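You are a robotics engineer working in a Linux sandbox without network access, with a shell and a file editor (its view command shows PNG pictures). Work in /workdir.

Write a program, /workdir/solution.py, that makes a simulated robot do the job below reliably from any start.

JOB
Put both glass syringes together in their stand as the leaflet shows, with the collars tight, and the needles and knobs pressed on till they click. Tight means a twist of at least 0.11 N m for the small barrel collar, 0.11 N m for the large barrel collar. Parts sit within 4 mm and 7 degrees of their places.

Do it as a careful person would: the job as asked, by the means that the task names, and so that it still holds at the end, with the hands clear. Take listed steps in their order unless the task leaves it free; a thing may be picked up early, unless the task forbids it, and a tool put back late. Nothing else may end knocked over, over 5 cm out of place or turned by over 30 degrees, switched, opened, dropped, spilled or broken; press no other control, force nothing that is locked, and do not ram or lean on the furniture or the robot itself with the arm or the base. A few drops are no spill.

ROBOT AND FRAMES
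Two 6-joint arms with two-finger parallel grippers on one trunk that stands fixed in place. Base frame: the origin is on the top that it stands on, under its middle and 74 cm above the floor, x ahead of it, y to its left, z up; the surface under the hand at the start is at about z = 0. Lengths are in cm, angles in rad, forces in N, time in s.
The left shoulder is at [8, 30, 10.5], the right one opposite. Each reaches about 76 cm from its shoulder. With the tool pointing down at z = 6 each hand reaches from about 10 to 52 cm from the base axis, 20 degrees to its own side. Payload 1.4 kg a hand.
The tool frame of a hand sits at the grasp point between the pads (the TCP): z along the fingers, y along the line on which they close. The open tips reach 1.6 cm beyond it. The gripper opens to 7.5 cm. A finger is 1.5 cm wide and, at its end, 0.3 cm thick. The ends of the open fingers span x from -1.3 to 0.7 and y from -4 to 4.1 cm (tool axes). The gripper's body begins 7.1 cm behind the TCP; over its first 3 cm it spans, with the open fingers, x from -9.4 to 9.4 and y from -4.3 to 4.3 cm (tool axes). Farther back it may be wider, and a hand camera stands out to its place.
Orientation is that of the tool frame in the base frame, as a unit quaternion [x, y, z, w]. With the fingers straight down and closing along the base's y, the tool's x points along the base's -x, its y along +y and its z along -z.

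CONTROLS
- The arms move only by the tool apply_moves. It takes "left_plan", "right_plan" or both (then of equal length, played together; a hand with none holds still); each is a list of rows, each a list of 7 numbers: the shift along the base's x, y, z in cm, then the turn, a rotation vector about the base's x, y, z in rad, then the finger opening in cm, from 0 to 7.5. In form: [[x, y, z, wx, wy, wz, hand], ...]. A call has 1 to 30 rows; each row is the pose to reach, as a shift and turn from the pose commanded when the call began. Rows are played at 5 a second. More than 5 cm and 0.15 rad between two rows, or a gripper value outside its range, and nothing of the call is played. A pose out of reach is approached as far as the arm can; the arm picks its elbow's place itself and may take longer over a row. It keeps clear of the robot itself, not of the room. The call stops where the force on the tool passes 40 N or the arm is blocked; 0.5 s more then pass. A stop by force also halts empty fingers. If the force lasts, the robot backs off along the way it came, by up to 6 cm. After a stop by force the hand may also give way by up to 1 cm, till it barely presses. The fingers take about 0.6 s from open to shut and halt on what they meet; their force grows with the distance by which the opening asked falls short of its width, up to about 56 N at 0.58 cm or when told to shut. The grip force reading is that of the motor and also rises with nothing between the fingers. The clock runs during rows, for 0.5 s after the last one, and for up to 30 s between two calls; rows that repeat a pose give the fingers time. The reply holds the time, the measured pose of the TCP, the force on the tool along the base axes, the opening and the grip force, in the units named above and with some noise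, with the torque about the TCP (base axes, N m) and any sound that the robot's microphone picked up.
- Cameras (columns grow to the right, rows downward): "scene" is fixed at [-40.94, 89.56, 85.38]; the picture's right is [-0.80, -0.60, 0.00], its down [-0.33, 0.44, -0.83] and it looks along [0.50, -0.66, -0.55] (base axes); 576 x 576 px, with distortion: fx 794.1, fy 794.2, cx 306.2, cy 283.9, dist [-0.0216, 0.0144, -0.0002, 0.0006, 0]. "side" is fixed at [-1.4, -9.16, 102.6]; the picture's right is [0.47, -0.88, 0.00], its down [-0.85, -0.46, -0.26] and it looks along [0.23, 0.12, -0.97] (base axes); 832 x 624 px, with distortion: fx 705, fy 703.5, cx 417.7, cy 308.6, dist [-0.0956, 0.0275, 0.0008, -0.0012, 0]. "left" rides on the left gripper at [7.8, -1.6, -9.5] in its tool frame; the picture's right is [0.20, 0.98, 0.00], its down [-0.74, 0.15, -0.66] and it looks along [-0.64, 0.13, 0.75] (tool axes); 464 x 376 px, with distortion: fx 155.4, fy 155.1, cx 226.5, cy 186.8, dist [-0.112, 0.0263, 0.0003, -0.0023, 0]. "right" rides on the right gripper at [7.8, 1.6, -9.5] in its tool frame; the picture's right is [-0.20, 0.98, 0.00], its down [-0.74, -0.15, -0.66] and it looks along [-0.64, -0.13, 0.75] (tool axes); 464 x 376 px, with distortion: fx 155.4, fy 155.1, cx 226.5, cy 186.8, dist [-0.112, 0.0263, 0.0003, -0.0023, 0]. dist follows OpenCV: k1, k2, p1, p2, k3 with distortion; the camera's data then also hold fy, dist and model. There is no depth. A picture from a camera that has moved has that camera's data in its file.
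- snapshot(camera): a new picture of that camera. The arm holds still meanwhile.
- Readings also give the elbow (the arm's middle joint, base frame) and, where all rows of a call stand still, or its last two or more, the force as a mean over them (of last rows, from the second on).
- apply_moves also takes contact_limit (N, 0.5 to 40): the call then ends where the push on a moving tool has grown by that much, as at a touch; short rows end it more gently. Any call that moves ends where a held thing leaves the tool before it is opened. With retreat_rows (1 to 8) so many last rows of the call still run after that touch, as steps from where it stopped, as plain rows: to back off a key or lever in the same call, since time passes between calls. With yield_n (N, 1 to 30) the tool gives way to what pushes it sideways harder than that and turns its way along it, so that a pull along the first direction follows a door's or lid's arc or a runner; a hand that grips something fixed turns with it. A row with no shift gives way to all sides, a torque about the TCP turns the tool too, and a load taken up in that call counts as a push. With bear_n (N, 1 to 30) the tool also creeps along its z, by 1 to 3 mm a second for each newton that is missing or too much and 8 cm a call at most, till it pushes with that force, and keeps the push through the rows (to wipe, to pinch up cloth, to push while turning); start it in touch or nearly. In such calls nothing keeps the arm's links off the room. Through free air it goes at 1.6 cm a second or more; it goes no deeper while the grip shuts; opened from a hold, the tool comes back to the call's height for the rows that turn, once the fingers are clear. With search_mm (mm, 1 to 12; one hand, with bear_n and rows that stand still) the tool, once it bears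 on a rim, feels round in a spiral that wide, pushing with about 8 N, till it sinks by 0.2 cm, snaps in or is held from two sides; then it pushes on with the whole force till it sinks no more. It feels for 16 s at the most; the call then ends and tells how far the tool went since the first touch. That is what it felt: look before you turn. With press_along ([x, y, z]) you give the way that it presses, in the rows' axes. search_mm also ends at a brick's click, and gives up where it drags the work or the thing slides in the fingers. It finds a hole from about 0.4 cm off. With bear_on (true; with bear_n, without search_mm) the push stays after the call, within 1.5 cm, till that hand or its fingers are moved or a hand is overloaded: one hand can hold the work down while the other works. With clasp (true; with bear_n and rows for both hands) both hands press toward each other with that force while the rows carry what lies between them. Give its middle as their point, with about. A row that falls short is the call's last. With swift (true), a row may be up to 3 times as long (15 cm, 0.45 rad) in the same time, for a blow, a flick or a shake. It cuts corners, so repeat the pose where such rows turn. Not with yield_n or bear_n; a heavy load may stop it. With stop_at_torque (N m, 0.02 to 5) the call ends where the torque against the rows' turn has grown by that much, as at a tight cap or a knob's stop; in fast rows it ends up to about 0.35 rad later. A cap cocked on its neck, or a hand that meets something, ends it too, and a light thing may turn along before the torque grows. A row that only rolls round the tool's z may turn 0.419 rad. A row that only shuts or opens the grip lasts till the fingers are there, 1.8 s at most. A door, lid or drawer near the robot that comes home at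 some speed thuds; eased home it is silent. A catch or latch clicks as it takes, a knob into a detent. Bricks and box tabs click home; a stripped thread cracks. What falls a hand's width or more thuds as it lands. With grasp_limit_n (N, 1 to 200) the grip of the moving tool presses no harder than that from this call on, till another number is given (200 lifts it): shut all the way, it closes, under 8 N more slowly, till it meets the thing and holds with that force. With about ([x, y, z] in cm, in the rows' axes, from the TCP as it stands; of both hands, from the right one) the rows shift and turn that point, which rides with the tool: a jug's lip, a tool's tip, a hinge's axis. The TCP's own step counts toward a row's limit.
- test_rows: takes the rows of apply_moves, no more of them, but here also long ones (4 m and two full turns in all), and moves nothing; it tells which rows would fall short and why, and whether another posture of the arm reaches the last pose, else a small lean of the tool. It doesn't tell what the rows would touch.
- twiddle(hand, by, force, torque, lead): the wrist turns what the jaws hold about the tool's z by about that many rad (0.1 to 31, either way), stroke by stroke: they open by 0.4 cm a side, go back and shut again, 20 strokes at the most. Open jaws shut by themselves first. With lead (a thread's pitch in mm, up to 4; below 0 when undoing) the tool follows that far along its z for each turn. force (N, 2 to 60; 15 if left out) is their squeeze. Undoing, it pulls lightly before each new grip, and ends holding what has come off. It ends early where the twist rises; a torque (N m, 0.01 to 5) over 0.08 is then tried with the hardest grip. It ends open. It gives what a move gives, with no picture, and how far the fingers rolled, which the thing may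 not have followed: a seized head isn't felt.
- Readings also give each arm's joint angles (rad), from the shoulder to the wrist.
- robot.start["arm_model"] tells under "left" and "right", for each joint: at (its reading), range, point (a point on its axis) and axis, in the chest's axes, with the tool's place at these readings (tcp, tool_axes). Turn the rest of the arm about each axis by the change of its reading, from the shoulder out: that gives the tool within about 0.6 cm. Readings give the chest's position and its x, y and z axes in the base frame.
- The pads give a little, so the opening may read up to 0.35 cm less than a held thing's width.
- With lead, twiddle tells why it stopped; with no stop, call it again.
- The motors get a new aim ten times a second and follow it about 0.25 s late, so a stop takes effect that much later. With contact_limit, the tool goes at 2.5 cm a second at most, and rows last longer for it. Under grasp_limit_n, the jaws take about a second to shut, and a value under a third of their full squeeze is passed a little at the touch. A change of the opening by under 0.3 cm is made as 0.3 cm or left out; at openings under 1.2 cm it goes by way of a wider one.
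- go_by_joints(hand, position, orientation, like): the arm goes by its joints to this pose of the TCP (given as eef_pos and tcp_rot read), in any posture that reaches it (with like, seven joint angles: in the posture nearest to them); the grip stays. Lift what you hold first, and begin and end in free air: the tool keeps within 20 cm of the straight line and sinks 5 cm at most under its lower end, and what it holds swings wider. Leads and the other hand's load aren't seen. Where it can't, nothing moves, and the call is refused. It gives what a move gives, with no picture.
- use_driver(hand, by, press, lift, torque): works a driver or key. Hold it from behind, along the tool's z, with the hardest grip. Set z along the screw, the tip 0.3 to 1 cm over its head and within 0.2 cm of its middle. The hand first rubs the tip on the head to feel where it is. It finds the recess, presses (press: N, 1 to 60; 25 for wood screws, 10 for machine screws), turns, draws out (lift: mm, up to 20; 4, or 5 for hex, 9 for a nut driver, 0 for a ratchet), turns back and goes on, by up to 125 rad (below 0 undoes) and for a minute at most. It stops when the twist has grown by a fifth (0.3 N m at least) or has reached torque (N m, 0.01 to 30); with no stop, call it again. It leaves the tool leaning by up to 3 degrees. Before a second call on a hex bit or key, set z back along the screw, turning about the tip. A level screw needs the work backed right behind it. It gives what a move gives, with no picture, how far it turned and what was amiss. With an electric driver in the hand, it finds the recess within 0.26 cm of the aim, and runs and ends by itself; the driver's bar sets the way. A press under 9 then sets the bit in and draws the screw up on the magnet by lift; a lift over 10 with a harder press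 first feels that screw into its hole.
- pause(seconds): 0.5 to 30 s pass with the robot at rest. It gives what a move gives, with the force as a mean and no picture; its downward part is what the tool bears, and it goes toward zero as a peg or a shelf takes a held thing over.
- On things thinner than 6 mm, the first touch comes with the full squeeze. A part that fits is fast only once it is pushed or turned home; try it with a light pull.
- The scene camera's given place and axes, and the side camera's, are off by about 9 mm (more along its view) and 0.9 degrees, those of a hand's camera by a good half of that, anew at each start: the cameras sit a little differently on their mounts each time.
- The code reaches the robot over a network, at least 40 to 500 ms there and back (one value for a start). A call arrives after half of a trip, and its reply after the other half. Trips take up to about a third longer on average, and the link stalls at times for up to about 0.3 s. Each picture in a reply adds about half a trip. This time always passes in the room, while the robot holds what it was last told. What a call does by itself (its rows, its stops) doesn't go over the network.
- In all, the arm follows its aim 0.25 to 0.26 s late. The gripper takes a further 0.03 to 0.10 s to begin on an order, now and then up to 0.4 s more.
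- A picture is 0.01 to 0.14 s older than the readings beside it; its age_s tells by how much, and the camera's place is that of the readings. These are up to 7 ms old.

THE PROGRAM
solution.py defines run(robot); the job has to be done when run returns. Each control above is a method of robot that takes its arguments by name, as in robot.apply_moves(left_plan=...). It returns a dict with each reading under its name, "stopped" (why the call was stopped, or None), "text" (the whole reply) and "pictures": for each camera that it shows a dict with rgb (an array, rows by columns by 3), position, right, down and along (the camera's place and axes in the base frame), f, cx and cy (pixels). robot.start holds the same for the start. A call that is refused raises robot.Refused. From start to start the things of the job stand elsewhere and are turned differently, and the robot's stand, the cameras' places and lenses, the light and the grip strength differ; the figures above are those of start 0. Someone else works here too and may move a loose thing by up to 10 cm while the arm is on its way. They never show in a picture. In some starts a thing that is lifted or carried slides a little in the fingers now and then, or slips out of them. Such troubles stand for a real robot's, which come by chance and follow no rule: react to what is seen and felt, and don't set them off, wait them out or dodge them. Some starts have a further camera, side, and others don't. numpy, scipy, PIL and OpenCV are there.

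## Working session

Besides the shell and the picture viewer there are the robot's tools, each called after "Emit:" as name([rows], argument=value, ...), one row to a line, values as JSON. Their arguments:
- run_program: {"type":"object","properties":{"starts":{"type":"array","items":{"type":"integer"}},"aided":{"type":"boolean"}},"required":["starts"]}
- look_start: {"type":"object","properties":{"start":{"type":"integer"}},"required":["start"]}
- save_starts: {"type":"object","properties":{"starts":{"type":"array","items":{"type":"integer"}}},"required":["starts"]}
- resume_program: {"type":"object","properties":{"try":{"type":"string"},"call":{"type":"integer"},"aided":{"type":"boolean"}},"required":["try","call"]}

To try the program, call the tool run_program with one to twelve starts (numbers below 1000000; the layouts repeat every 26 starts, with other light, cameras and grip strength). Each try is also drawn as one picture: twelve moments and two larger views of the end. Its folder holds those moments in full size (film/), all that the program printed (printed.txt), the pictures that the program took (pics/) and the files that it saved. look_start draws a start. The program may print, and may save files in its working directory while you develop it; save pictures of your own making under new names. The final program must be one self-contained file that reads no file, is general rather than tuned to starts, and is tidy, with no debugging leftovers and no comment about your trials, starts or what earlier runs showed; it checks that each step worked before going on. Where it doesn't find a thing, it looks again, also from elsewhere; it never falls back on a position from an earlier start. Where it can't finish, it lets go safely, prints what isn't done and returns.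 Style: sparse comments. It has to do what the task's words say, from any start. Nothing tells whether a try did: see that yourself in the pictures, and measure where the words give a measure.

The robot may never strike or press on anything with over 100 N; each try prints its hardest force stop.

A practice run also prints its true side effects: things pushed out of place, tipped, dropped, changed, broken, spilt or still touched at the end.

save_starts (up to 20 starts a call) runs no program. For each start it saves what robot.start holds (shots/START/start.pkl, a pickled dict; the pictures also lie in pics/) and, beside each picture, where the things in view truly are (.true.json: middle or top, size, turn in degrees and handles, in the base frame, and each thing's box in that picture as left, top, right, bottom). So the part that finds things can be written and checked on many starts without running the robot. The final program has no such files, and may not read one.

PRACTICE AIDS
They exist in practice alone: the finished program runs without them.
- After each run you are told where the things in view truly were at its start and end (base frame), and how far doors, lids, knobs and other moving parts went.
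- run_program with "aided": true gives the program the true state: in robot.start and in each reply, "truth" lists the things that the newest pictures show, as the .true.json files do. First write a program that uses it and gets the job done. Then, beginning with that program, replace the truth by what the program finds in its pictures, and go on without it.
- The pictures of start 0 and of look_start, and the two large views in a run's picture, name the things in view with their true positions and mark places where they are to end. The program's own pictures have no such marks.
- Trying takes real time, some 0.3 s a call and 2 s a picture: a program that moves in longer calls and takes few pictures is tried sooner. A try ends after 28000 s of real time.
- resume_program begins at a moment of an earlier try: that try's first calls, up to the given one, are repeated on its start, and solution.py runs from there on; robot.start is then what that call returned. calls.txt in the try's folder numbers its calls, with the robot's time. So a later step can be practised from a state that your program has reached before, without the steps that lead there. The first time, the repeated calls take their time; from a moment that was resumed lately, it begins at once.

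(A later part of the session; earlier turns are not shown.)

View /workdir/v/a.png

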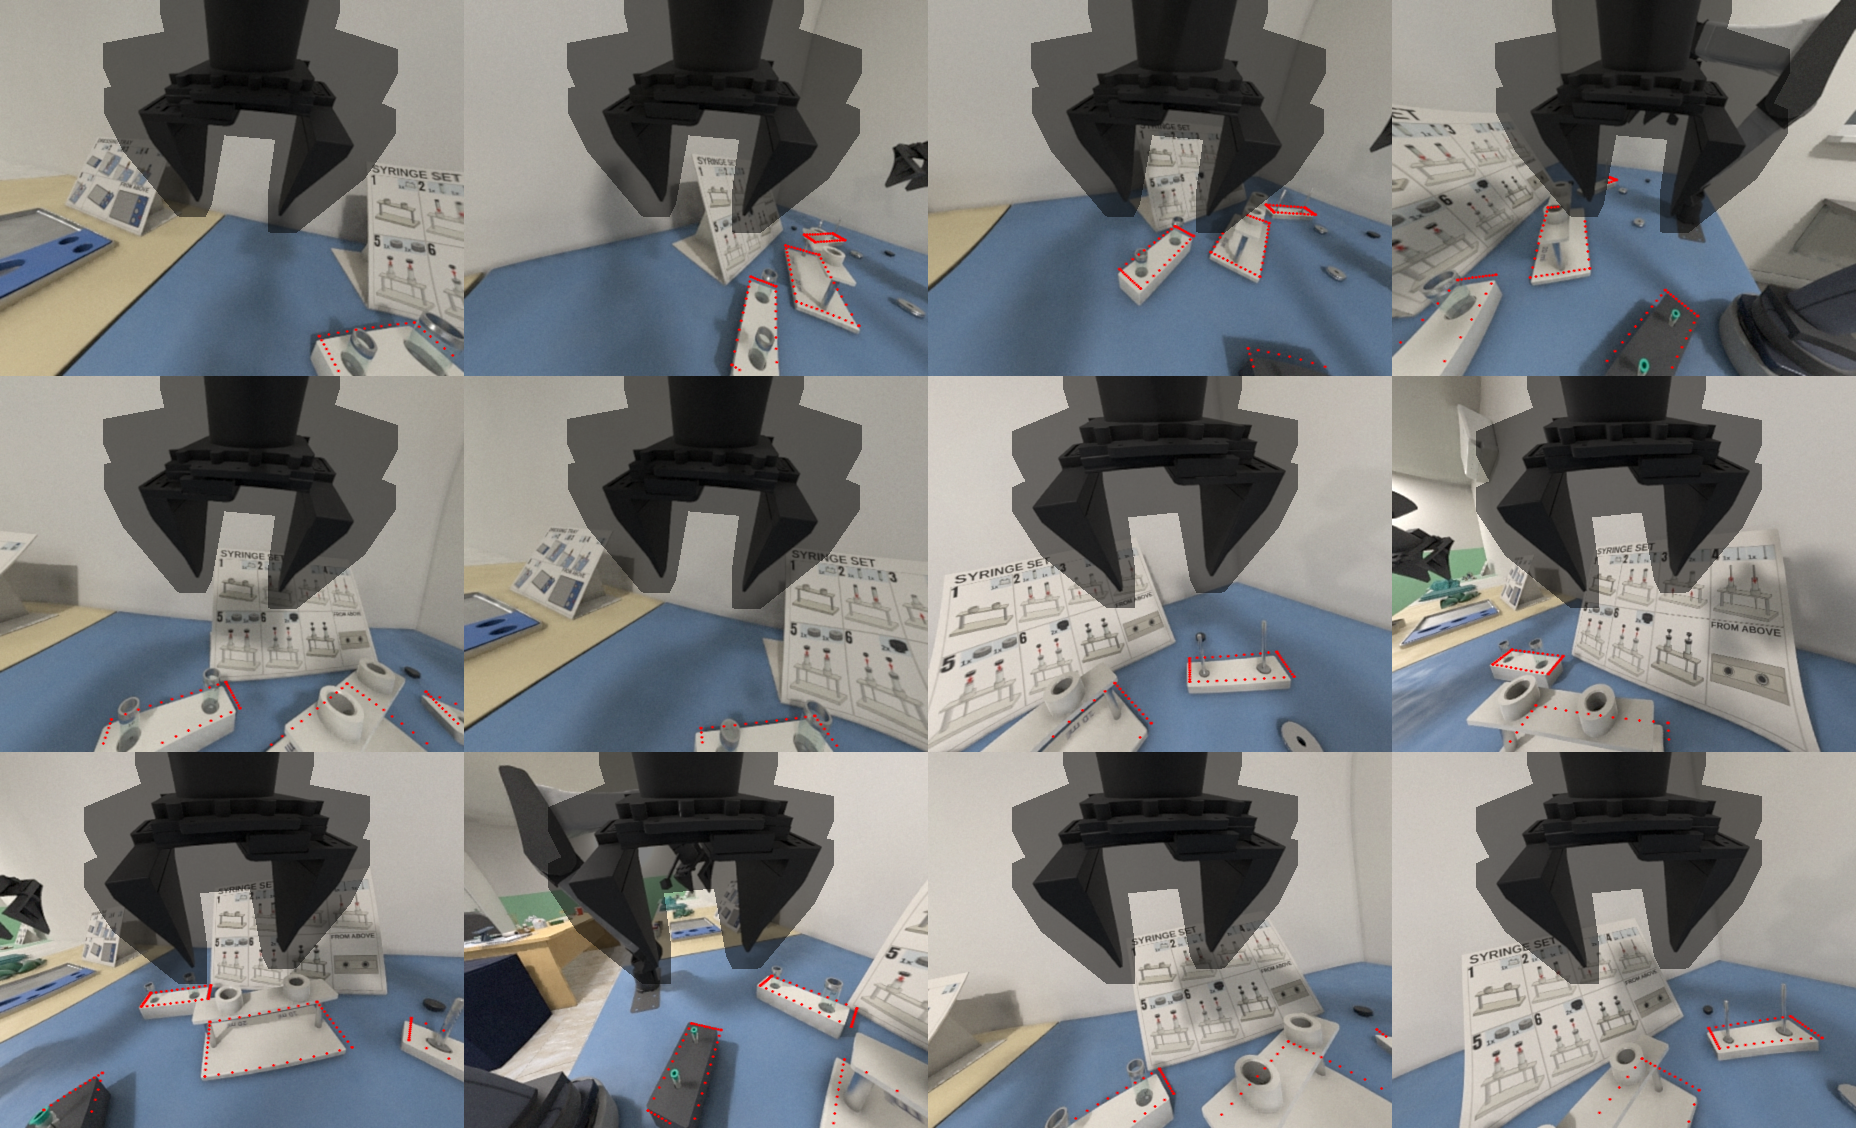

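```bash
cd /workdir; ls -la src dev; cat src/a_kin.py src/b_space.py
```

```text
dev:
total 156
drwxr-xr-x 3 agent agent 4096 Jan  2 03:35 .
drwxr-xr-x 9 agent agent 4096 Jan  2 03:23 ..
drwxr-xr-x 2 agent agent 4096 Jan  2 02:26 __pycache__
-rw-r--r-- 1 agent agent 1481 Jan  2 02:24 arm.py
-rw-r--r-- 1 agent agent 5311 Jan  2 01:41 base.py
-rw-r--r-- 1 agent agent 1573 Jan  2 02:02 cal1.py
-rw-r--r-- 1 agent agent 1826 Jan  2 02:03 cal2.py
-rw-r--r-- 1 agent agent 4343 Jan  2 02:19 cal3.py
-rw-r--r-- 1 agent agent  960 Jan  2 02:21 cal4.py
-rw-r--r-- 1 agent agent 2610 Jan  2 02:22 cal5.py
-rw-r--r-- 1 agent agent 1461 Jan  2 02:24 cal6.py
-rw-r--r-- 1 agent agent 1562 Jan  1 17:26 cam.py
-rw-r--r-- 1 agent agent 3125 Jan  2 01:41 coll.py
-rw-r--r-- 1 agent agent 4120 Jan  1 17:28 edge.py
-rw-r--r-- 1 agent agent 1363 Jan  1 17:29 feas1.py
-rw-r--r-- 1 agent agent 1901 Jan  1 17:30 feas2.py
-rw-r--r-- 1 agent agent 3339 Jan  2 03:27 feas3.py
-rw-r--r-- 1 agent agent 3045 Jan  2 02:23 fing1.py
-rw-r--r-- 1 agent agent 3605 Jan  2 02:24 fing2.py
-rw-r--r-- 1 agent agent 2965 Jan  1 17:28 fit1.py
-rw-r--r-- 1 agent agent 2025 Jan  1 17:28 fit2.py
-rw-r--r-- 1 agent agent  571 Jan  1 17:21 kin.py
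-rw-r--r-- 1 agent agent  924 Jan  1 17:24 lg.py
-rw-r--r-- 1 agent agent  943 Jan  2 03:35 lib.py
-rw-r--r-- 1 agent agent 1614 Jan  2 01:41 mock.py
-rw-r--r-- 1 agent agent  690 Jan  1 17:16 mont.py
-rw-r--r-- 1 agent agent 1092 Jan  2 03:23 sc1.py
-rw-r--r-- 1 agent agent 1288 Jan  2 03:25 sc2.py
-rw-r--r-- 1 agent agent 1609 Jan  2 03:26 sc3.py
-rw-r--r-- 1 agent agent 2387 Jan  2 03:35 sift1.py
-rw-r--r-- 1 agent agent 1495 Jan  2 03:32 survey1.py
-rw-r--r-- 1 agent agent  410 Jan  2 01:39 t1.py
-rw-r--r-- 1 agent agent 1111 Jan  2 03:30 tab.py
-rw-r--r-- 1 agent agent  337 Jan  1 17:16 truth.py
-rw-r--r-- 1 agent agent  882 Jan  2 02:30 vw.py
-rw-r--r-- 1 agent agent 2077 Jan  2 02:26 xp.py

src:
total 40
drwxr-xr-x 2 agent agent 4096 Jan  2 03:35 .
drwxr-xr-x 9 agent agent 4096 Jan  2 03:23 ..
-rw-r--r-- 1 agent agent 3515 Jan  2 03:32 a_kin.py
-rw-r--r-- 1 agent agent 4029 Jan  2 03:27 b_space.py
-rw-r--r-- 1 agent agent 9189 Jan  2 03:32 c_arm.py
-rw-r--r-- 1 agent agent 3260 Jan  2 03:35 e_view.py
-rw-r--r-- 1 agent agent 6704 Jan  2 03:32 f_rig.py
"""Assembles two glass syringes in their stand with two arms and their hand cameras (cm, rad, N)."""
import itertools
import math

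import cv2
import numpy as np
from scipy.sparse.csgraph import dijkstra
from scipy.spatial.transform import Rotation

DEG = math.pi / 180
UP = np.array([0.0, 0.0, 1.0])
SIDE = {'left': 1, 'right': -1}
OTHER = {'left': 'right', 'right': 'left'}


class Trouble(Exception):
    """A step did not work; it may be tried again."""


# ---------------------------------------------------------------- geometry

def vec(*x):
    return np.array(x, float)


def norm(v):
    return np.linalg.norm(v, axis=-1)


def unit(v):
    return v / (norm(v)[..., None] + 1e-12)


def wrap(a):
    return (a + math.pi) % (2 * math.pi) - math.pi


def exp_rot(w):
    return cv2.Rodrigues(np.asarray(w, float))[0]


def log_rot(R):
    return Rotation.from_matrix(R).as_rotvec()


def rot(axis, angle):
    """Rotation about a base axis; angle may be an array."""
    c, s = np.cos(angle), np.sin(angle)
    i, j = (axis + 1) % 3, (axis + 2) % 3
    R = np.zeros(np.shape(angle) + (3, 3))
    R[..., axis, axis] = 1
    R[..., i, i] = R[..., j, j] = c
    R[..., j, i], R[..., i, j] = s, -s
    return R


DOWN = np.diag([-1.0, 1.0, -1.0])


def aim(heading, tilt):
    """Tool axes with the fingers tilted from straight down toward a heading, closing level."""
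    return rot(2, heading) @ rot(1, -np.asarray(tilt)) @ DOWN


# ---------------------------------------------------------------- arm kinematics

UPPER_ARM, FOREARM, WRIST_LINK, ELBOW_BEND = 26.403, 25.224, 7.398, 0.2402
TOOL = vec(4.4, 0, 16.631)
JOINT_LOW = {'left': vec(-3.019, -1.536, .035, -1.536, -1.536, -2.059),
             'right': vec(-2.583, -1.536, .035, -1.536, -1.536, -2.059)}
JOINT_HIGH = {'left': vec(2.583, 2.059, 3.054, 1.536, 1.536, 2.059),
              'right': vec(3.019, 2.059, 3.054, 1.536, 1.536, 2.059)}


def pivot(hand):
    return vec(6, 30 * SIDE[hand], 10.5)


def bearing(hand, p):
    return np.arctan2(p[..., 1] - pivot(hand)[1], p[..., 0] - pivot(hand)[0])


def chain(hand, q):
    """Shoulder, elbow, forearm end, wrist centre, TCP, tool axes and wrist-link axes."""
    turn = rot(2, q[..., 0])
    shoulder = pivot(hand) + 2 * turn[..., 0]
    elbow = shoulder + UPPER_ARM * (turn @ rot(1, q[..., 1]))[..., 2]
    fore = elbow + FOREARM * (turn @ rot(1, q[..., 1] + q[..., 2] - ELBOW_BEND))[..., 2]
    link = turn @ rot(1, q[..., 1] + q[..., 2] + q[..., 3] - math.pi)
    wrist = fore - WRIST_LINK * link[..., 2]
    R = link @ rot(0, q[..., 4]) @ rot(2, q[..., 5]) @ DOWN
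    return shoulder, elbow, fore, wrist, wrist + R @ TOOL, R, link


def forward(hand, q):
    return chain(hand, q)[4:6]


def inverse(hand, p, R):
    """Elbow-up joint angles, NaN where out of reach."""
    w = p - R @ TOOL - pivot(hand)
    turn = np.arctan2(w[..., 1], w[..., 0])
    M = rot(2, -turn) @ R @ DOWN
    pitch = np.arctan2(M[..., 0, 2], M[..., 2, 2])
    r = np.hypot(w[..., 0], w[..., 1]) - 2 + WRIST_LINK * np.sin(pitch)
    z = w[..., 2] + WRIST_LINK * np.cos(pitch)
    k = (r * r + z * z - UPPER_ARM ** 2 - FOREARM ** 2) / (2 * UPPER_ARM * FOREARM)
    bend = np.arccos(np.where(abs(k) < 1, k, np.nan))
    lift = np.arctan2(r, z) - np.arctan2(FOREARM * np.sin(bend), UPPER_ARM + FOREARM * k)
    elbow = bend + ELBOW_BEND
    return np.stack([turn, lift, elbow, pitch + math.pi - lift - elbow,
                     np.arcsin(np.clip(-M[..., 1, 2], -1, 1)), np.arctan2(M[..., 1, 0], M[..., 1, 1])], -1)


# ---------------------------------------------------------------- the robot's body as spheres

def finger_spheres():
    profile = [(1.4, -.4, .4, .35), (.5, -1.1, .55, .5), (-.5, -2.0, .6, .8), (-1.5, -2.7, .5, 1.1),
               (-2.6, -3.6, .4, 1.5), (-3.8, -5.2, .4, 1.9), (-5.2, -8.3, .3, 2.3), (-6.6, -8.3, .6, 2.3)]
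    return np.array([(x, t / 2, z, t / 2) for z, far, near, t in profile
                     for x in np.linspace(far, near, 2 + int((near - far) / 1.9))])


FINGER = finger_spheres()
PALM = np.array([(x, y, -8.4, 1.3) for x in np.linspace(-8.1, 0, 5) for y in np.linspace(-3.6, 3.6, 4)]
                + [(-4.4, 0, z, 3.0) for z in (-11, -13.5, -16)])
CAMERA = np.array([(8.5, -1.75, -10.3, 1.9)] + [(x, -.135 * (x + 4.4), -11.3, .7) for x in (0, 2, 4, 6)])
TIPS = np.r_[FINGER[:, 2] > -2, FINGER[:, 2] > -2]
N_HAND = 2 * len(FINGER) + len(PALM) + len(CAMERA)
N_ARM = 17


def body(hand, q, opening, load=np.zeros((0, 4))):
    """Spheres [x, y, z, r] of a load given in tool axes, the hand and the arm, in this order."""
    shoulder, elbow, fore, wrist, p, R, link = chain(hand, q)
    finger = FINGER + [0, opening / 2, 0, 0]
    local = np.vstack([load, finger, finger * [1, -1, 1, 1], PALM, CAMERA * [1, SIDE[hand], 1, 1]])
    root = elbow - 6 * (rot(2, q[..., 0]) @ rot(1, q[..., 1] + q[..., 2]))[..., 0]
    x = link[..., 0]
    arm = [(wrist + 5.5 * x, 3.3), (wrist + 7.5 * x, 3.3), (fore, 3.9), ((fore + wrist) / 2 + 3.5 * x, 2.6), (elbow, 4.8)]
    arm += [(root + (fore - root) * t, 4.4 if t < .2 else 3.2) for t in np.linspace(.1, .85, 6)]
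    arm += [(shoulder + (elbow - shoulder) * t, 3.6) for t in np.linspace(.1, .85, 6)]
    centres = np.concatenate([local[:, :3] @ np.swapaxes(R, -1, -2) + p[..., None, :],
                              np.stack([c for c, _ in arm], -2)], -2)
    radii = np.broadcast_to(np.r_[local[:, 3], [r for _, r in arm]], centres.shape[:-1])
    return np.concatenate([centres, radii[..., None]], -1)


def segment_gap(S, a, b):
    d = (b - a)[..., None, :]
    v = S[..., :3] - a[..., None, :]
    t = np.clip((v * d).sum(-1) / (d * d).sum(-1), 0, 1)
    return norm(v - t[..., None] * d) - S[..., 3]


def own_gap(hand, q, S):
    """Room between the spheres S and the arm's own upper part, its foot and the mast."""
    shoulder, elbow = chain(hand, q)[:2]
    H, foot = S[..., :-N_ARM, :], pivot(hand) * [1, 1, 0]
    return np.minimum.reduce([
        segment_gap(H, shoulder, elbow).min(-1) - 3.8,
        segment_gap(H, foot, foot + 7 * UP).min(-1) - 4.6,
        segment_gap(S, vec(0, 0, 0), vec(0, 0, 7)).min(-1) - 4.7,
        segment_gap(S, vec(0, 0, 8), vec(-22, 0, 60)).min(-1) - 2.5])


def mutual_gap(S, T):
    """Least distance between each set of spheres in S and the one set T."""
    a, b = S.astype(np.float32), T.astype(np.float32)
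    d = (a[..., :3] ** 2).sum(-1)[..., None] + (b[:, :3] ** 2).sum(-1) - 2 * a[..., :3] @ b[:, :3].T
    return ((np.sqrt(np.maximum(d, 0)) - b[:, 3]).min(-1) - a[..., 3]).min(-1)


# ---------------------------------------------------------------- upright solids

def box(x, y, z0, z1, hx, hy, yaw=0.0):
    return [x, y, z0, z1, hx, hy, 0.0, yaw]


def cylinder(x, y, z0, z1, r):
    return [x, y, z0, z1, 0.0, 0.0, r, 0.0]


def placed(solids, pose):
    S = np.array(solids, float)
    S[:, :2] = S[:, :2] @ rot(2, pose[2])[:2, :2].T + pose[:2]
    S[:, 7] += pose[2]
    return S


def solid_gaps(P, solids):
    """Signed distances [..., solid] of points from the solids."""
    P, S = P.astype(np.float32), solids.astype(np.float32)
    dx, dy = P[..., :1] - S[:, 0], P[..., 1:2] - S[:, 1]
    c, s = np.cos(S[:, 7]), np.sin(S[:, 7])
    u, v = abs(dx * c + dy * s) - S[:, 4], abs(dy * c - dx * s) - S[:, 5]
    a = np.sqrt(np.maximum(u, 0) ** 2 + np.maximum(v, 0) ** 2) + np.minimum(np.maximum(u, v), 0) - S[:, 6]
    b = abs(P[..., 2:3] - (S[:, 2] + S[:, 3]) / 2) - (S[:, 3] - S[:, 2]) / 2
    return np.sqrt(np.maximum(a, 0) ** 2 + np.maximum(b, 0) ** 2) + np.minimum(np.maximum(a, b), 0)
```

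```bash
cd /workdir; cat src/c_arm.py src/e_view.py src/f_rig.py
```

```text
# ---------------------------------------------------------------- what is believed, and the arms

class Belief:
    """Joint Gaussian over the arms' errors and the places of the things."""

    def __init__(self):
        self.x, self.P = np.zeros(0), np.zeros((0, 0))

    def add(self, mean, spread):
        where = slice(len(self.x), len(self.x) + len(mean))
        self.x, self.P = np.r_[self.x, mean], np.pad(self.P, (0, len(mean)))
        self.reset(where, mean, spread)
        return where

    def reset(self, where, mean, spread):
        self.x[where] = mean
        self.P[where, :] = self.P[:, where] = 0
        self.loosen(where, spread)

    def loosen(self, where, spread):
        self.P[where, where] += np.diag(np.square(spread))


# Joint offsets (6), foot shift (3) and tilt (2), flex per N m (4), first joint's play, camera shift (3) and turn (3).
ERROR_MEAN = np.r_[np.zeros(11), vec(.05, .05, .27, .65, -.11) * DEG, np.zeros(6)]
ERROR_SPREAD = np.r_[vec(.8, .7, .7, 2.5, 2, 2.5) * DEG, .9, .5, .5, vec(.4, 1.2, .02, .05, .08, .25, .03) * DEG,
                     .7, .7, .7, vec(.5, .5, .5) * DEG]
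JOINT_STIFFNESS = vec(80, 80, 80, 14, 12, 12)
NO_LOAD = np.zeros((0, 4))


def joint_lines(hand, q):
    """Axis and a point of each joint, [..., 6, 3]."""
    shoulder, elbow, fore, wrist, _, R, link = chain(hand, q)
    side = link[..., 1]
    return (np.stack([0 * side + UP, side, side, side, link[..., 0], -R[..., 2]], -2),
            np.stack([0 * side + pivot(hand), shoulder, elbow, fore, wrist, wrist], -2))


def joint_torques(hand, q, point, force):
    axes, origins = joint_lines(hand, q)
    return (np.cross(point[..., None, :] - origins, force) * axes).sum(-1) / 100


def weight_torques(hand, q):
    """Of joints 2 to 5."""
    shoulder, elbow, fore, wrist, _, R, _ = chain(hand, q)
    axes, origins = joint_lines(hand, q)
    masses = vec(1.2, 1.0, .45, 1.0) * .0981
    centres = np.stack([(shoulder + elbow) / 2, (elbow + fore) / 2, (fore + wrist) / 2, wrist + R @ vec(.3, 0, 6.2)], -2)
    beyond = np.triu(np.ones((4, 4))) * masses
    lever = beyond @ centres - beyond.sum(1)[:, None] * origins[..., 1:5, :]
    return (np.cross(lever, -UP) * axes[..., 1:5, :]).sum(-1)


class Arm:
    """Motor angles are what the robot reads; link angles are where the arm truly is."""

    def __init__(self, hand, belief, start):
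        self.hand, self.belief = hand, belief
        self.where = belief.add(ERROR_MEAN, ERROR_SPREAD)
        self.motors, self.play = None, 0.0
        self.opening, self.load, self.grasp = 7.5, NO_LOAD, None
        self.push = np.zeros(6)
        self.read(start)
        picture = start['pictures'][hand]
        p, R = forward(hand, self.motors)
        self.lens_place, self.lens_axes = (picture['position'] - p) @ R, R.T @ picture_axes(picture)

    def read(self, reply):
        j, s = reply[self.hand + '_joint angles'], SIDE[self.hand]
        rough = vec(-s * j[0], j[1], j[3], j[4], s * (j[5] - math.pi / 2), s * j[6])
        fine = inverse(self.hand, vec(*reply[self.hand + '_eef_pos']), forward(self.hand, rough)[1])
        q = fine if np.all(abs(fine - rough) < .02) else rough
        if self.motors is not None:
            self.play = self.play_at(q[0])
        self.motors = q
        self.width = reply[self.hand + '_opening']
        self.force = vec(*reply[self.hand + '_ft_force'])
        self.torque = vec(*reply[self.hand + '_wrist_torque'])

    def play_at(self, turn):
        return float(np.clip(self.play + (turn - self.motors[0]) / (.11 * DEG), -1, 1))

    @property
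    def error(self):
        return self.belief.x[self.where]

    def footing(self):
        T, foot = exp_rot(np.r_[self.error[9:11], 0]), pivot(self.hand) * [1, 1, 0]
        return T, foot - T @ foot + self.error[6:9]

    def slack(self, links, play):
        """Link angles less motor angles."""
        d = np.zeros(np.shape(links)) + self.error[:6]
        d[..., 0] += self.error[15] * play
        d[..., 1:5] += self.error[11:15] * weight_torques(self.hand, links)
        return d

    def to_links(self, motors, play):
        return motors + self.slack(motors + self.error[:6], play)

    def to_motors(self, links, play=0.0):
        return links - self.slack(links, play)

    @property
    def links(self):
        return self.to_links(self.motors, self.play)

    def pose(self, links=None):
        T, t = self.footing()
        p, R = forward(self.hand, self.links if links is None else links)
        return p @ T.T + t, T @ R

    def reach(self, p, R):
        T, t = self.footing()
        return inverse(self.hand, (p - t) @ T, T.T @ R)

    def leeway(self, links):
        """Angle left to the nearest joint limit."""
        q = self.to_motors(links)
        return np.nan_to_num(np.minimum(q - JOINT_LOW[self.hand], JOINT_HIGH[self.hand] - q).min(-1), nan=-9)

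    def spheres(self, links=None, opening=None, load=None):
        S = body(self.hand, self.links if links is None else links, self.opening if opening is None else opening,
                 self.load if load is None else load)
        T, t = self.footing()
        S[..., :3] = S[..., :3] @ T.T + t
        return S

    def motors_of(self, picture):
        R = picture_axes(picture) @ self.lens_axes.T
        q = inverse(self.hand, picture['position'] - R @ self.lens_place, R)
        return q if np.all(abs(q - self.motors) < .05) else self.motors

    def lens(self, links):
        """True place and axes of the hand's camera."""
        p, R = self.pose(links)
        return p + R @ (self.lens_place + self.error[16:19]), R @ exp_rot(self.error[19:22]) @ self.lens_axes

    def lens_jacobian(self, links, play):
        """Shift and turn of the camera for each error term."""
        axes, origins = joint_lines(self.hand, links)
        eye, R = self.lens(links)[0], self.pose(links)[1]
        J = np.zeros((6, 22))
        J[:3, :6], J[3:, :6] = np.cross(axes, eye - origins).T, axes.T
        J[:3, 6:9] = np.eye(3)
        J[:3, 9:11], J[3:5, 9:11] = np.cross(np.eye(3)[:2], eye - pivot(self.hand) * [1, 1, 0]).T, np.eye(2)
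        J[:, 11:15] = J[:, 1:5] * weight_torques(self.hand, links)
        J[:, 15] = J[:, 0] * play
        J[:3, 16:19] = J[3:, 19:22] = R
        return J


def picture_axes(picture):
    u, _, v = np.linalg.svd(np.array([picture['right'], picture['down'], picture['along']], float).T)
    return u @ v


# ---------------------------------------------------------------- free space and paths

JOINT_COST = vec(36, 34, 30, 24, 20, 14)


class Space:
    """Room for one arm among named solids. Fingertips and load may touch the soft ones."""

    def __init__(self, arm, solids, other=None, soft=()):
        self.arm, self.other, self.soft = arm, other, soft
        self.solids = np.vstack(list(solids.values()))
        self.is_soft = np.concatenate([[name in soft] * len(s) for name, s in solids.items()]).astype(bool)

    def gap(self, links, opening=None, load=None, leeway=.03):
        arm = self.arm
        load = arm.load if load is None else load
        out = np.full(links.shape[:-1], -9.0)
        ok = arm.leeway(links) > leeway
        if not ok.any():
            return out
        S = arm.spheres(links[ok], opening, load)
        tips = np.r_[np.ones(len(load), bool), TIPS, np.zeros(N_HAND + N_ARM - len(TIPS), bool)]
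        G = solid_gaps(S[..., :3], self.solids)
        G[:, tips[:, None] & self.is_soft] = 99
        gap = np.minimum((G.min(-1) - S[..., 3]).min(-1), 2 * own_gap(arm.hand, links[ok], S) - 1)
        if self.other is not None:
            gap = np.minimum(gap, mutual_gap(S, self.other) - 1)
        out[ok] = gap
        return out

    def route(self, start, goal, vias, room):
        """Shortest chain of straight joint moves, or None. Less room is accepted near tight ends."""
        ends = np.array([start, goal])
        tight, tips = self.gap(ends, leeway=-.2), self.arm.pose(ends)[0]

        def clear(a, b):
            links = a + np.linspace(0, 1, 2 + int(abs((b - a) * JOINT_COST).max() / 1.2))[:, None] * (b - a)
            away = norm(self.arm.pose(links)[0][:, None] - tips)
            need = np.minimum((tight + .2 * np.maximum(away - 1.5, 0)).min(-1) - .3, room)
            return np.all(self.gap(links, leeway=min(.02, self.arm.leeway(start) - .01)) > need)

        if clear(start, goal):
            return [start, goal]
        nodes = np.vstack([ends, vias[self.gap(vias) > np.minimum(room, tight.min() + .5)]])
        cost = norm((nodes[:, None] - nodes) * JOINT_COST) + 4
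        cost[0, 1] = cost[1, 0] = 0
        checked = set()
        for _ in range(700):
            before = dijkstra(cost, indices=1, return_predecessors=True)[1]
            if before[0] < 0:
                break
            way = [0]
            while way[-1] != 1:
                way.append(before[way[-1]])
            for a, b in zip(way, way[1:]):
                if (a, b) not in checked and not clear(nodes[a], nodes[b]):
                    cost[a, b] = cost[b, a] = 0
                    break
                checked.add((a, b))
            else:
                return [nodes[i] for i in way]
        return None


# ---------------------------------------------------------------- pictures

JOINT_NOISE = .06 * DEG


class View:
    """A hand camera's picture with the arm's state when it was taken."""

    def __init__(self, picture, arm):
        self.arm, self.motors, self.play, self.width = arm, arm.motors_of(picture), arm.play, arm.width
        self.rgb = np.ascontiguousarray(picture['rgb'][..., :3])
        self.size = vec(*self.rgb.shape[1::-1])
        self.focal = vec(picture['f'], picture.get('fy', picture['f']))
        self.centre = vec(picture['cx'], picture['cy'])
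        self.bend = vec(*picture.get('dist', np.zeros(5)))
        self.smooth = cv2.GaussianBlur(self.rgb.astype(np.float32), (0, 0), .6)
        self.jitter = np.zeros(6)
        self.place()

    def place(self):
        self.links = self.arm.to_links(self.motors, self.play) + self.jitter
        self.eye, self.axes = self.arm.lens(self.links)

    def jacobian(self):
        """Shift and turn of the camera for each term of the belief."""
        J = np.zeros((6, len(self.arm.belief.x)))
        J[:, self.arm.where] = self.arm.lens_jacobian(self.links, self.play)
        return J

    def pixels(self, X):
        z = np.maximum(X[..., 2], 1e-3)
        x, y = X[..., 0] / z, X[..., 1] / z
        r = np.minimum(x * x + y * y, 9)
        k1, k2, p1, p2, k3 = self.bend
        g = 1 + r * (k1 + r * (k2 + r * k3))
        return np.stack([x * g + 2 * p1 * x * y + p2 * (r + 2 * x * x),
                         y * g + p1 * (r + 2 * y * y) + 2 * p2 * x * y], -1) * self.focal + self.centre

    def project(self, P):
        return self.pixels((P - self.eye) @ self.axes)

    def bearings(self, uv):
        """Unit rays in the camera's own axes."""
        X = np.c_[(uv - self.centre) / self.focal, np.ones(len(uv))]
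        for _ in range(25):
            X[:, :2] += .7 * (uv - self.pixels(X)) / self.focal
        return unit(X)

    def mask_hand(self, margin=4):
        """Marks the pixels that the own hand does not cover."""
        p, R = self.arm.pose(self.links)
        finger = vec(.9, 0, 1.6), vec(-.6, 0, 1.6), vec(.9, .35, 1.6), vec(-5, 0, -3.7), vec(1, 2.4, -4.6), \
            vec(-9.4, 0, -5.5), vec(1, 2.4, -7), vec(1, 0, -7)
        finger = np.array(finger) + [0, self.width / 2, 0]
        palm = np.array(list(itertools.product((-9, 1), (-5, 5), (-6.3, -8.8))))
        wrist = np.array(list(itertools.product((-4.4, -1.4), (-3, 3), (-8, -15))))
        cover = np.zeros(self.rgb.shape[:2], np.uint8)
        for corners in (finger, finger * [1, -1, 1], palm, wrist):
            cv2.fillConvexPoly(cover, cv2.convexHull(self.project(corners @ R.T + p).round().astype(np.int32)), 1)
        self.free = cv2.dilate(cover, np.ones((2 * margin + 1, 2 * margin + 1))) == 0

    def sees(self, P, border=4):
        """Whether the points lie in the free part of the picture, and their pixels."""
        X = (P - self.eye) @ self.axes
        uv = self.pixels(X)
        inside = (X[..., 2] > .42 * norm(X)) & np.all((uv > border) & (uv < self.size - 1 - border), -1)
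        return inside & self.at(self.free, uv), uv

    def at(self, image, uv):
        i = np.clip(uv + .5, 0, self.size - 1).astype(int)
        return image[i[..., 1], i[..., 0]]


# ---------------------------------------------------------------- moving and looking

class Dropped(Trouble):
    """The held part left the fingers."""


def row_between(a, b):
    return np.r_[b[0] - a[0], log_rot(b[1] @ a[1].T)]


class Rig:
    def __init__(self, robot):
        self.robot, self.belief = robot, Belief()
        self.arms = {hand: Arm(hand, self.belief, robot.start) for hand in SIDE}
        self.scene = Scene(self.belief, min(self.arms['right'].pose()[0][1] - 9, -42))
        self.sounds = []
        self.random = np.random.default_rng(0)

    def play(self, arm, rows, **options):
        """Plays rows of shift and turn; returns why they were stopped, if they were."""
        before = forward(arm.hand, arm.motors)
        plan = [[*map(float, row), float(arm.opening)] for row in rows]
        try:
            reply = self.robot.apply_moves(**{arm.hand + '_plan': plan}, **options)
        except self.robot.Refused as refusal:
            raise Trouble('a move was refused: %s' % refusal)
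        for each in self.arms.values():
            each.read(reply)
        if reply.get('heard'):
            self.sounds.append(str(reply['heard']))
        stopped = reply.get('stopped')
        arm.push = np.zeros(6) if stopped else arm.push + rows[-1] - row_between(before, forward(arm.hand, arm.motors))
        if stopped and 'left the tool' in stopped:
            raise Dropped('the part left the fingers')
        return stopped

    def grip(self, arm, opening, force=200):
        arm.opening = opening
        self.play(arm, np.zeros((1, 6)), grasp_limit_n=force)

    def follow(self, arm, links, pace, **options):
        """Goes through link angles from where the arm is, by at most pace cm a row."""
        motors = arm.to_motors(links)
        motors[-1] = arm.to_motors(links[-1], arm.play_at(motors[-1, 0]))
        motors = np.vstack([arm.motors, motors])
        p, R = forward(arm.hand, motors)
        turn = np.maximum(norm(log_rot(R[1:] @ np.swapaxes(R[:-1], 1, 2))), .8 * abs(np.diff(motors, axis=0)).max(1))
        s = np.r_[0, np.cumsum(np.maximum(norm(np.diff(p, axis=0)) / pace, turn / min(.125, .06 * pace)) + 1e-6)]
        n = math.ceil(s[-1]) + (s[-1] > 2)
        steps = np.minimum(1, .5 * np.minimum(np.arange(n) + 1, n - np.arange(n)))
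        marks = np.cumsum(steps) / steps.sum() * s[-1]
        p, R = forward(arm.hand, np.array([np.interp(marks, s, angle) for angle in motors.T]).T)
        poses = list(zip(p, R)) + [(p[-1], R[-1])]
        origin = forward(arm.hand, arm.motors)
        for i in range(0, len(poses), 30):
            chunk = poses[i:i + 30]
            stopped = self.play(arm, [row_between(origin, pose) for pose in chunk], **options)
            if stopped:
                return stopped
            origin = chunk[-1]
        return None

    def line(self, arm, p, R=None, pace=1.5, within=None):
        """Straight move through free air, repeated until the TCP is within so many cm."""
        R = arm.pose()[1] if R is None else R
        for _ in range(7 if within else 1):
            p0, R0 = arm.pose()
            t = np.linspace(0, 1, 2 + int(norm(p - p0) + 20 * norm(log_rot(R @ R0.T))))[1:, None]
            links = arm.reach(p0 + t * (p - p0), Rotation.from_rotvec(t * log_rot(R @ R0.T)).as_matrix() @ R0)
            if arm.leeway(links).min() < -.03:
                raise Trouble('a straight move is out of reach')
            stopped = self.follow(arm, links, pace)
            if stopped:
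                raise Trouble(stopped)
            if within and norm(arm.pose()[0] - p) < within:
                break
        if norm(arm.pose()[0] - p) > 1.2:
            raise Trouble('the %s hand fell short' % arm.hand)

    def space(self, arm, soft=(), without=(), alone=False):
        other = None if alone else self.arms[OTHER[arm.hand]].spheres()
        return Space(arm, self.scene.solids(without), other, soft)

    def vias(self, arm, ends, n):
        p, R = arm.pose(np.array(ends))
        near = [arm.reach(p + rise * UP - back * R[..., 2] * [1, 1, 0], R) for rise in (0, 3, 7, 12) for back in (0, 6, 14)][1:]
        u = self.random.uniform
        turn, r = -SIDE[arm.hand] * u(-.6, 1.7, n), u(18, 46, n)
        high = pivot(arm.hand) + np.c_[r * np.cos(turn), r * np.sin(turn), u(8, 28, n)]
        return np.vstack(near + [arm.reach(high, aim(turn + u(-.7, .7, n), u(.3, 1.3, n)))])

    def travel(self, arm, goal, room=2.5):
        """Planned move to the link angles goal."""
        space, start = self.space(arm), arm.links
        for n, share in ((90, 1), (260, .6)):
            way = space.route(start, goal, self.vias(arm, (start, goal), n), room * share)
            if way:
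                break
        else:
            raise Trouble('no clear way for the %s hand' % arm.hand)
        links = np.vstack([np.linspace(a, b, 3 + int(abs(b - a).max() / .03))[1:] for a, b in zip(way, way[1:])])
        stopped = self.follow(arm, links, 2.6 if len(arm.load) else 3.6)
        if stopped or norm(arm.pose()[0] - arm.pose(goal)[0]) > 2:
            raise Trouble('the %s hand was held up: %s' % (arm.hand, stopped))

    def park(self, arm):
        """Raises the hand over its own side of the table."""
        turn, r, z = np.array(list(itertools.product(SIDE[arm.hand] * vec(.6, .3, 0, -.2), (24, 29), (25, 29)))).T
        links = arm.reach(pivot(arm.hand) * [1, 1, 0] + np.c_[r * np.cos(turn), r * np.sin(turn), z], aim(turn, 45 * DEG))
        best = links[np.argmax(np.minimum(self.space(arm).gap(links), 4) + SIDE[arm.hand] * turn - .01 * r)]
        if abs(best - arm.links).max() > .1:
            self.travel(arm, best)

    def viewpoints(self, arm, target, distance, used=(), tilts=(22, 32, 44, 58)):
        """Link angles that show the target from about this far, best first, unlike the used ones."""
        R = aim(bearing(arm.hand, target) + np.arange(-90, 91, 15)[:, None] * DEG, vec(*tilts) * DEG).reshape(-1, 3, 3)
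        sight = unit(vec(-.36, .13 * SIDE[arm.hand], .92))
        links = np.vstack([arm.reach(target - R @ (arm.lens_place + k * distance * sight), R) for k in (1, 1.2)])
        gap = self.space(arm).gap(links, leeway=.08)
        score = np.minimum(gap, 4) - np.repeat([0, 1], len(R)) - abs(links[:, 4:]).sum(1) * .5
        score -= .01 * norm((links - arm.links) * JOINT_COST)
        for earlier in used:
            score += 3 * np.minimum(norm(links[:, 3:] - earlier[3:]), .9)
        keep = gap > 1.5
        return links[keep][np.argsort(-score[keep])]

    def snapshot(self, arm):
        picture = self.robot.snapshot(camera=arm.hand)['pictures'][arm.hand]
        return View(picture, arm, self.arms[OTHER[arm.hand]])
```

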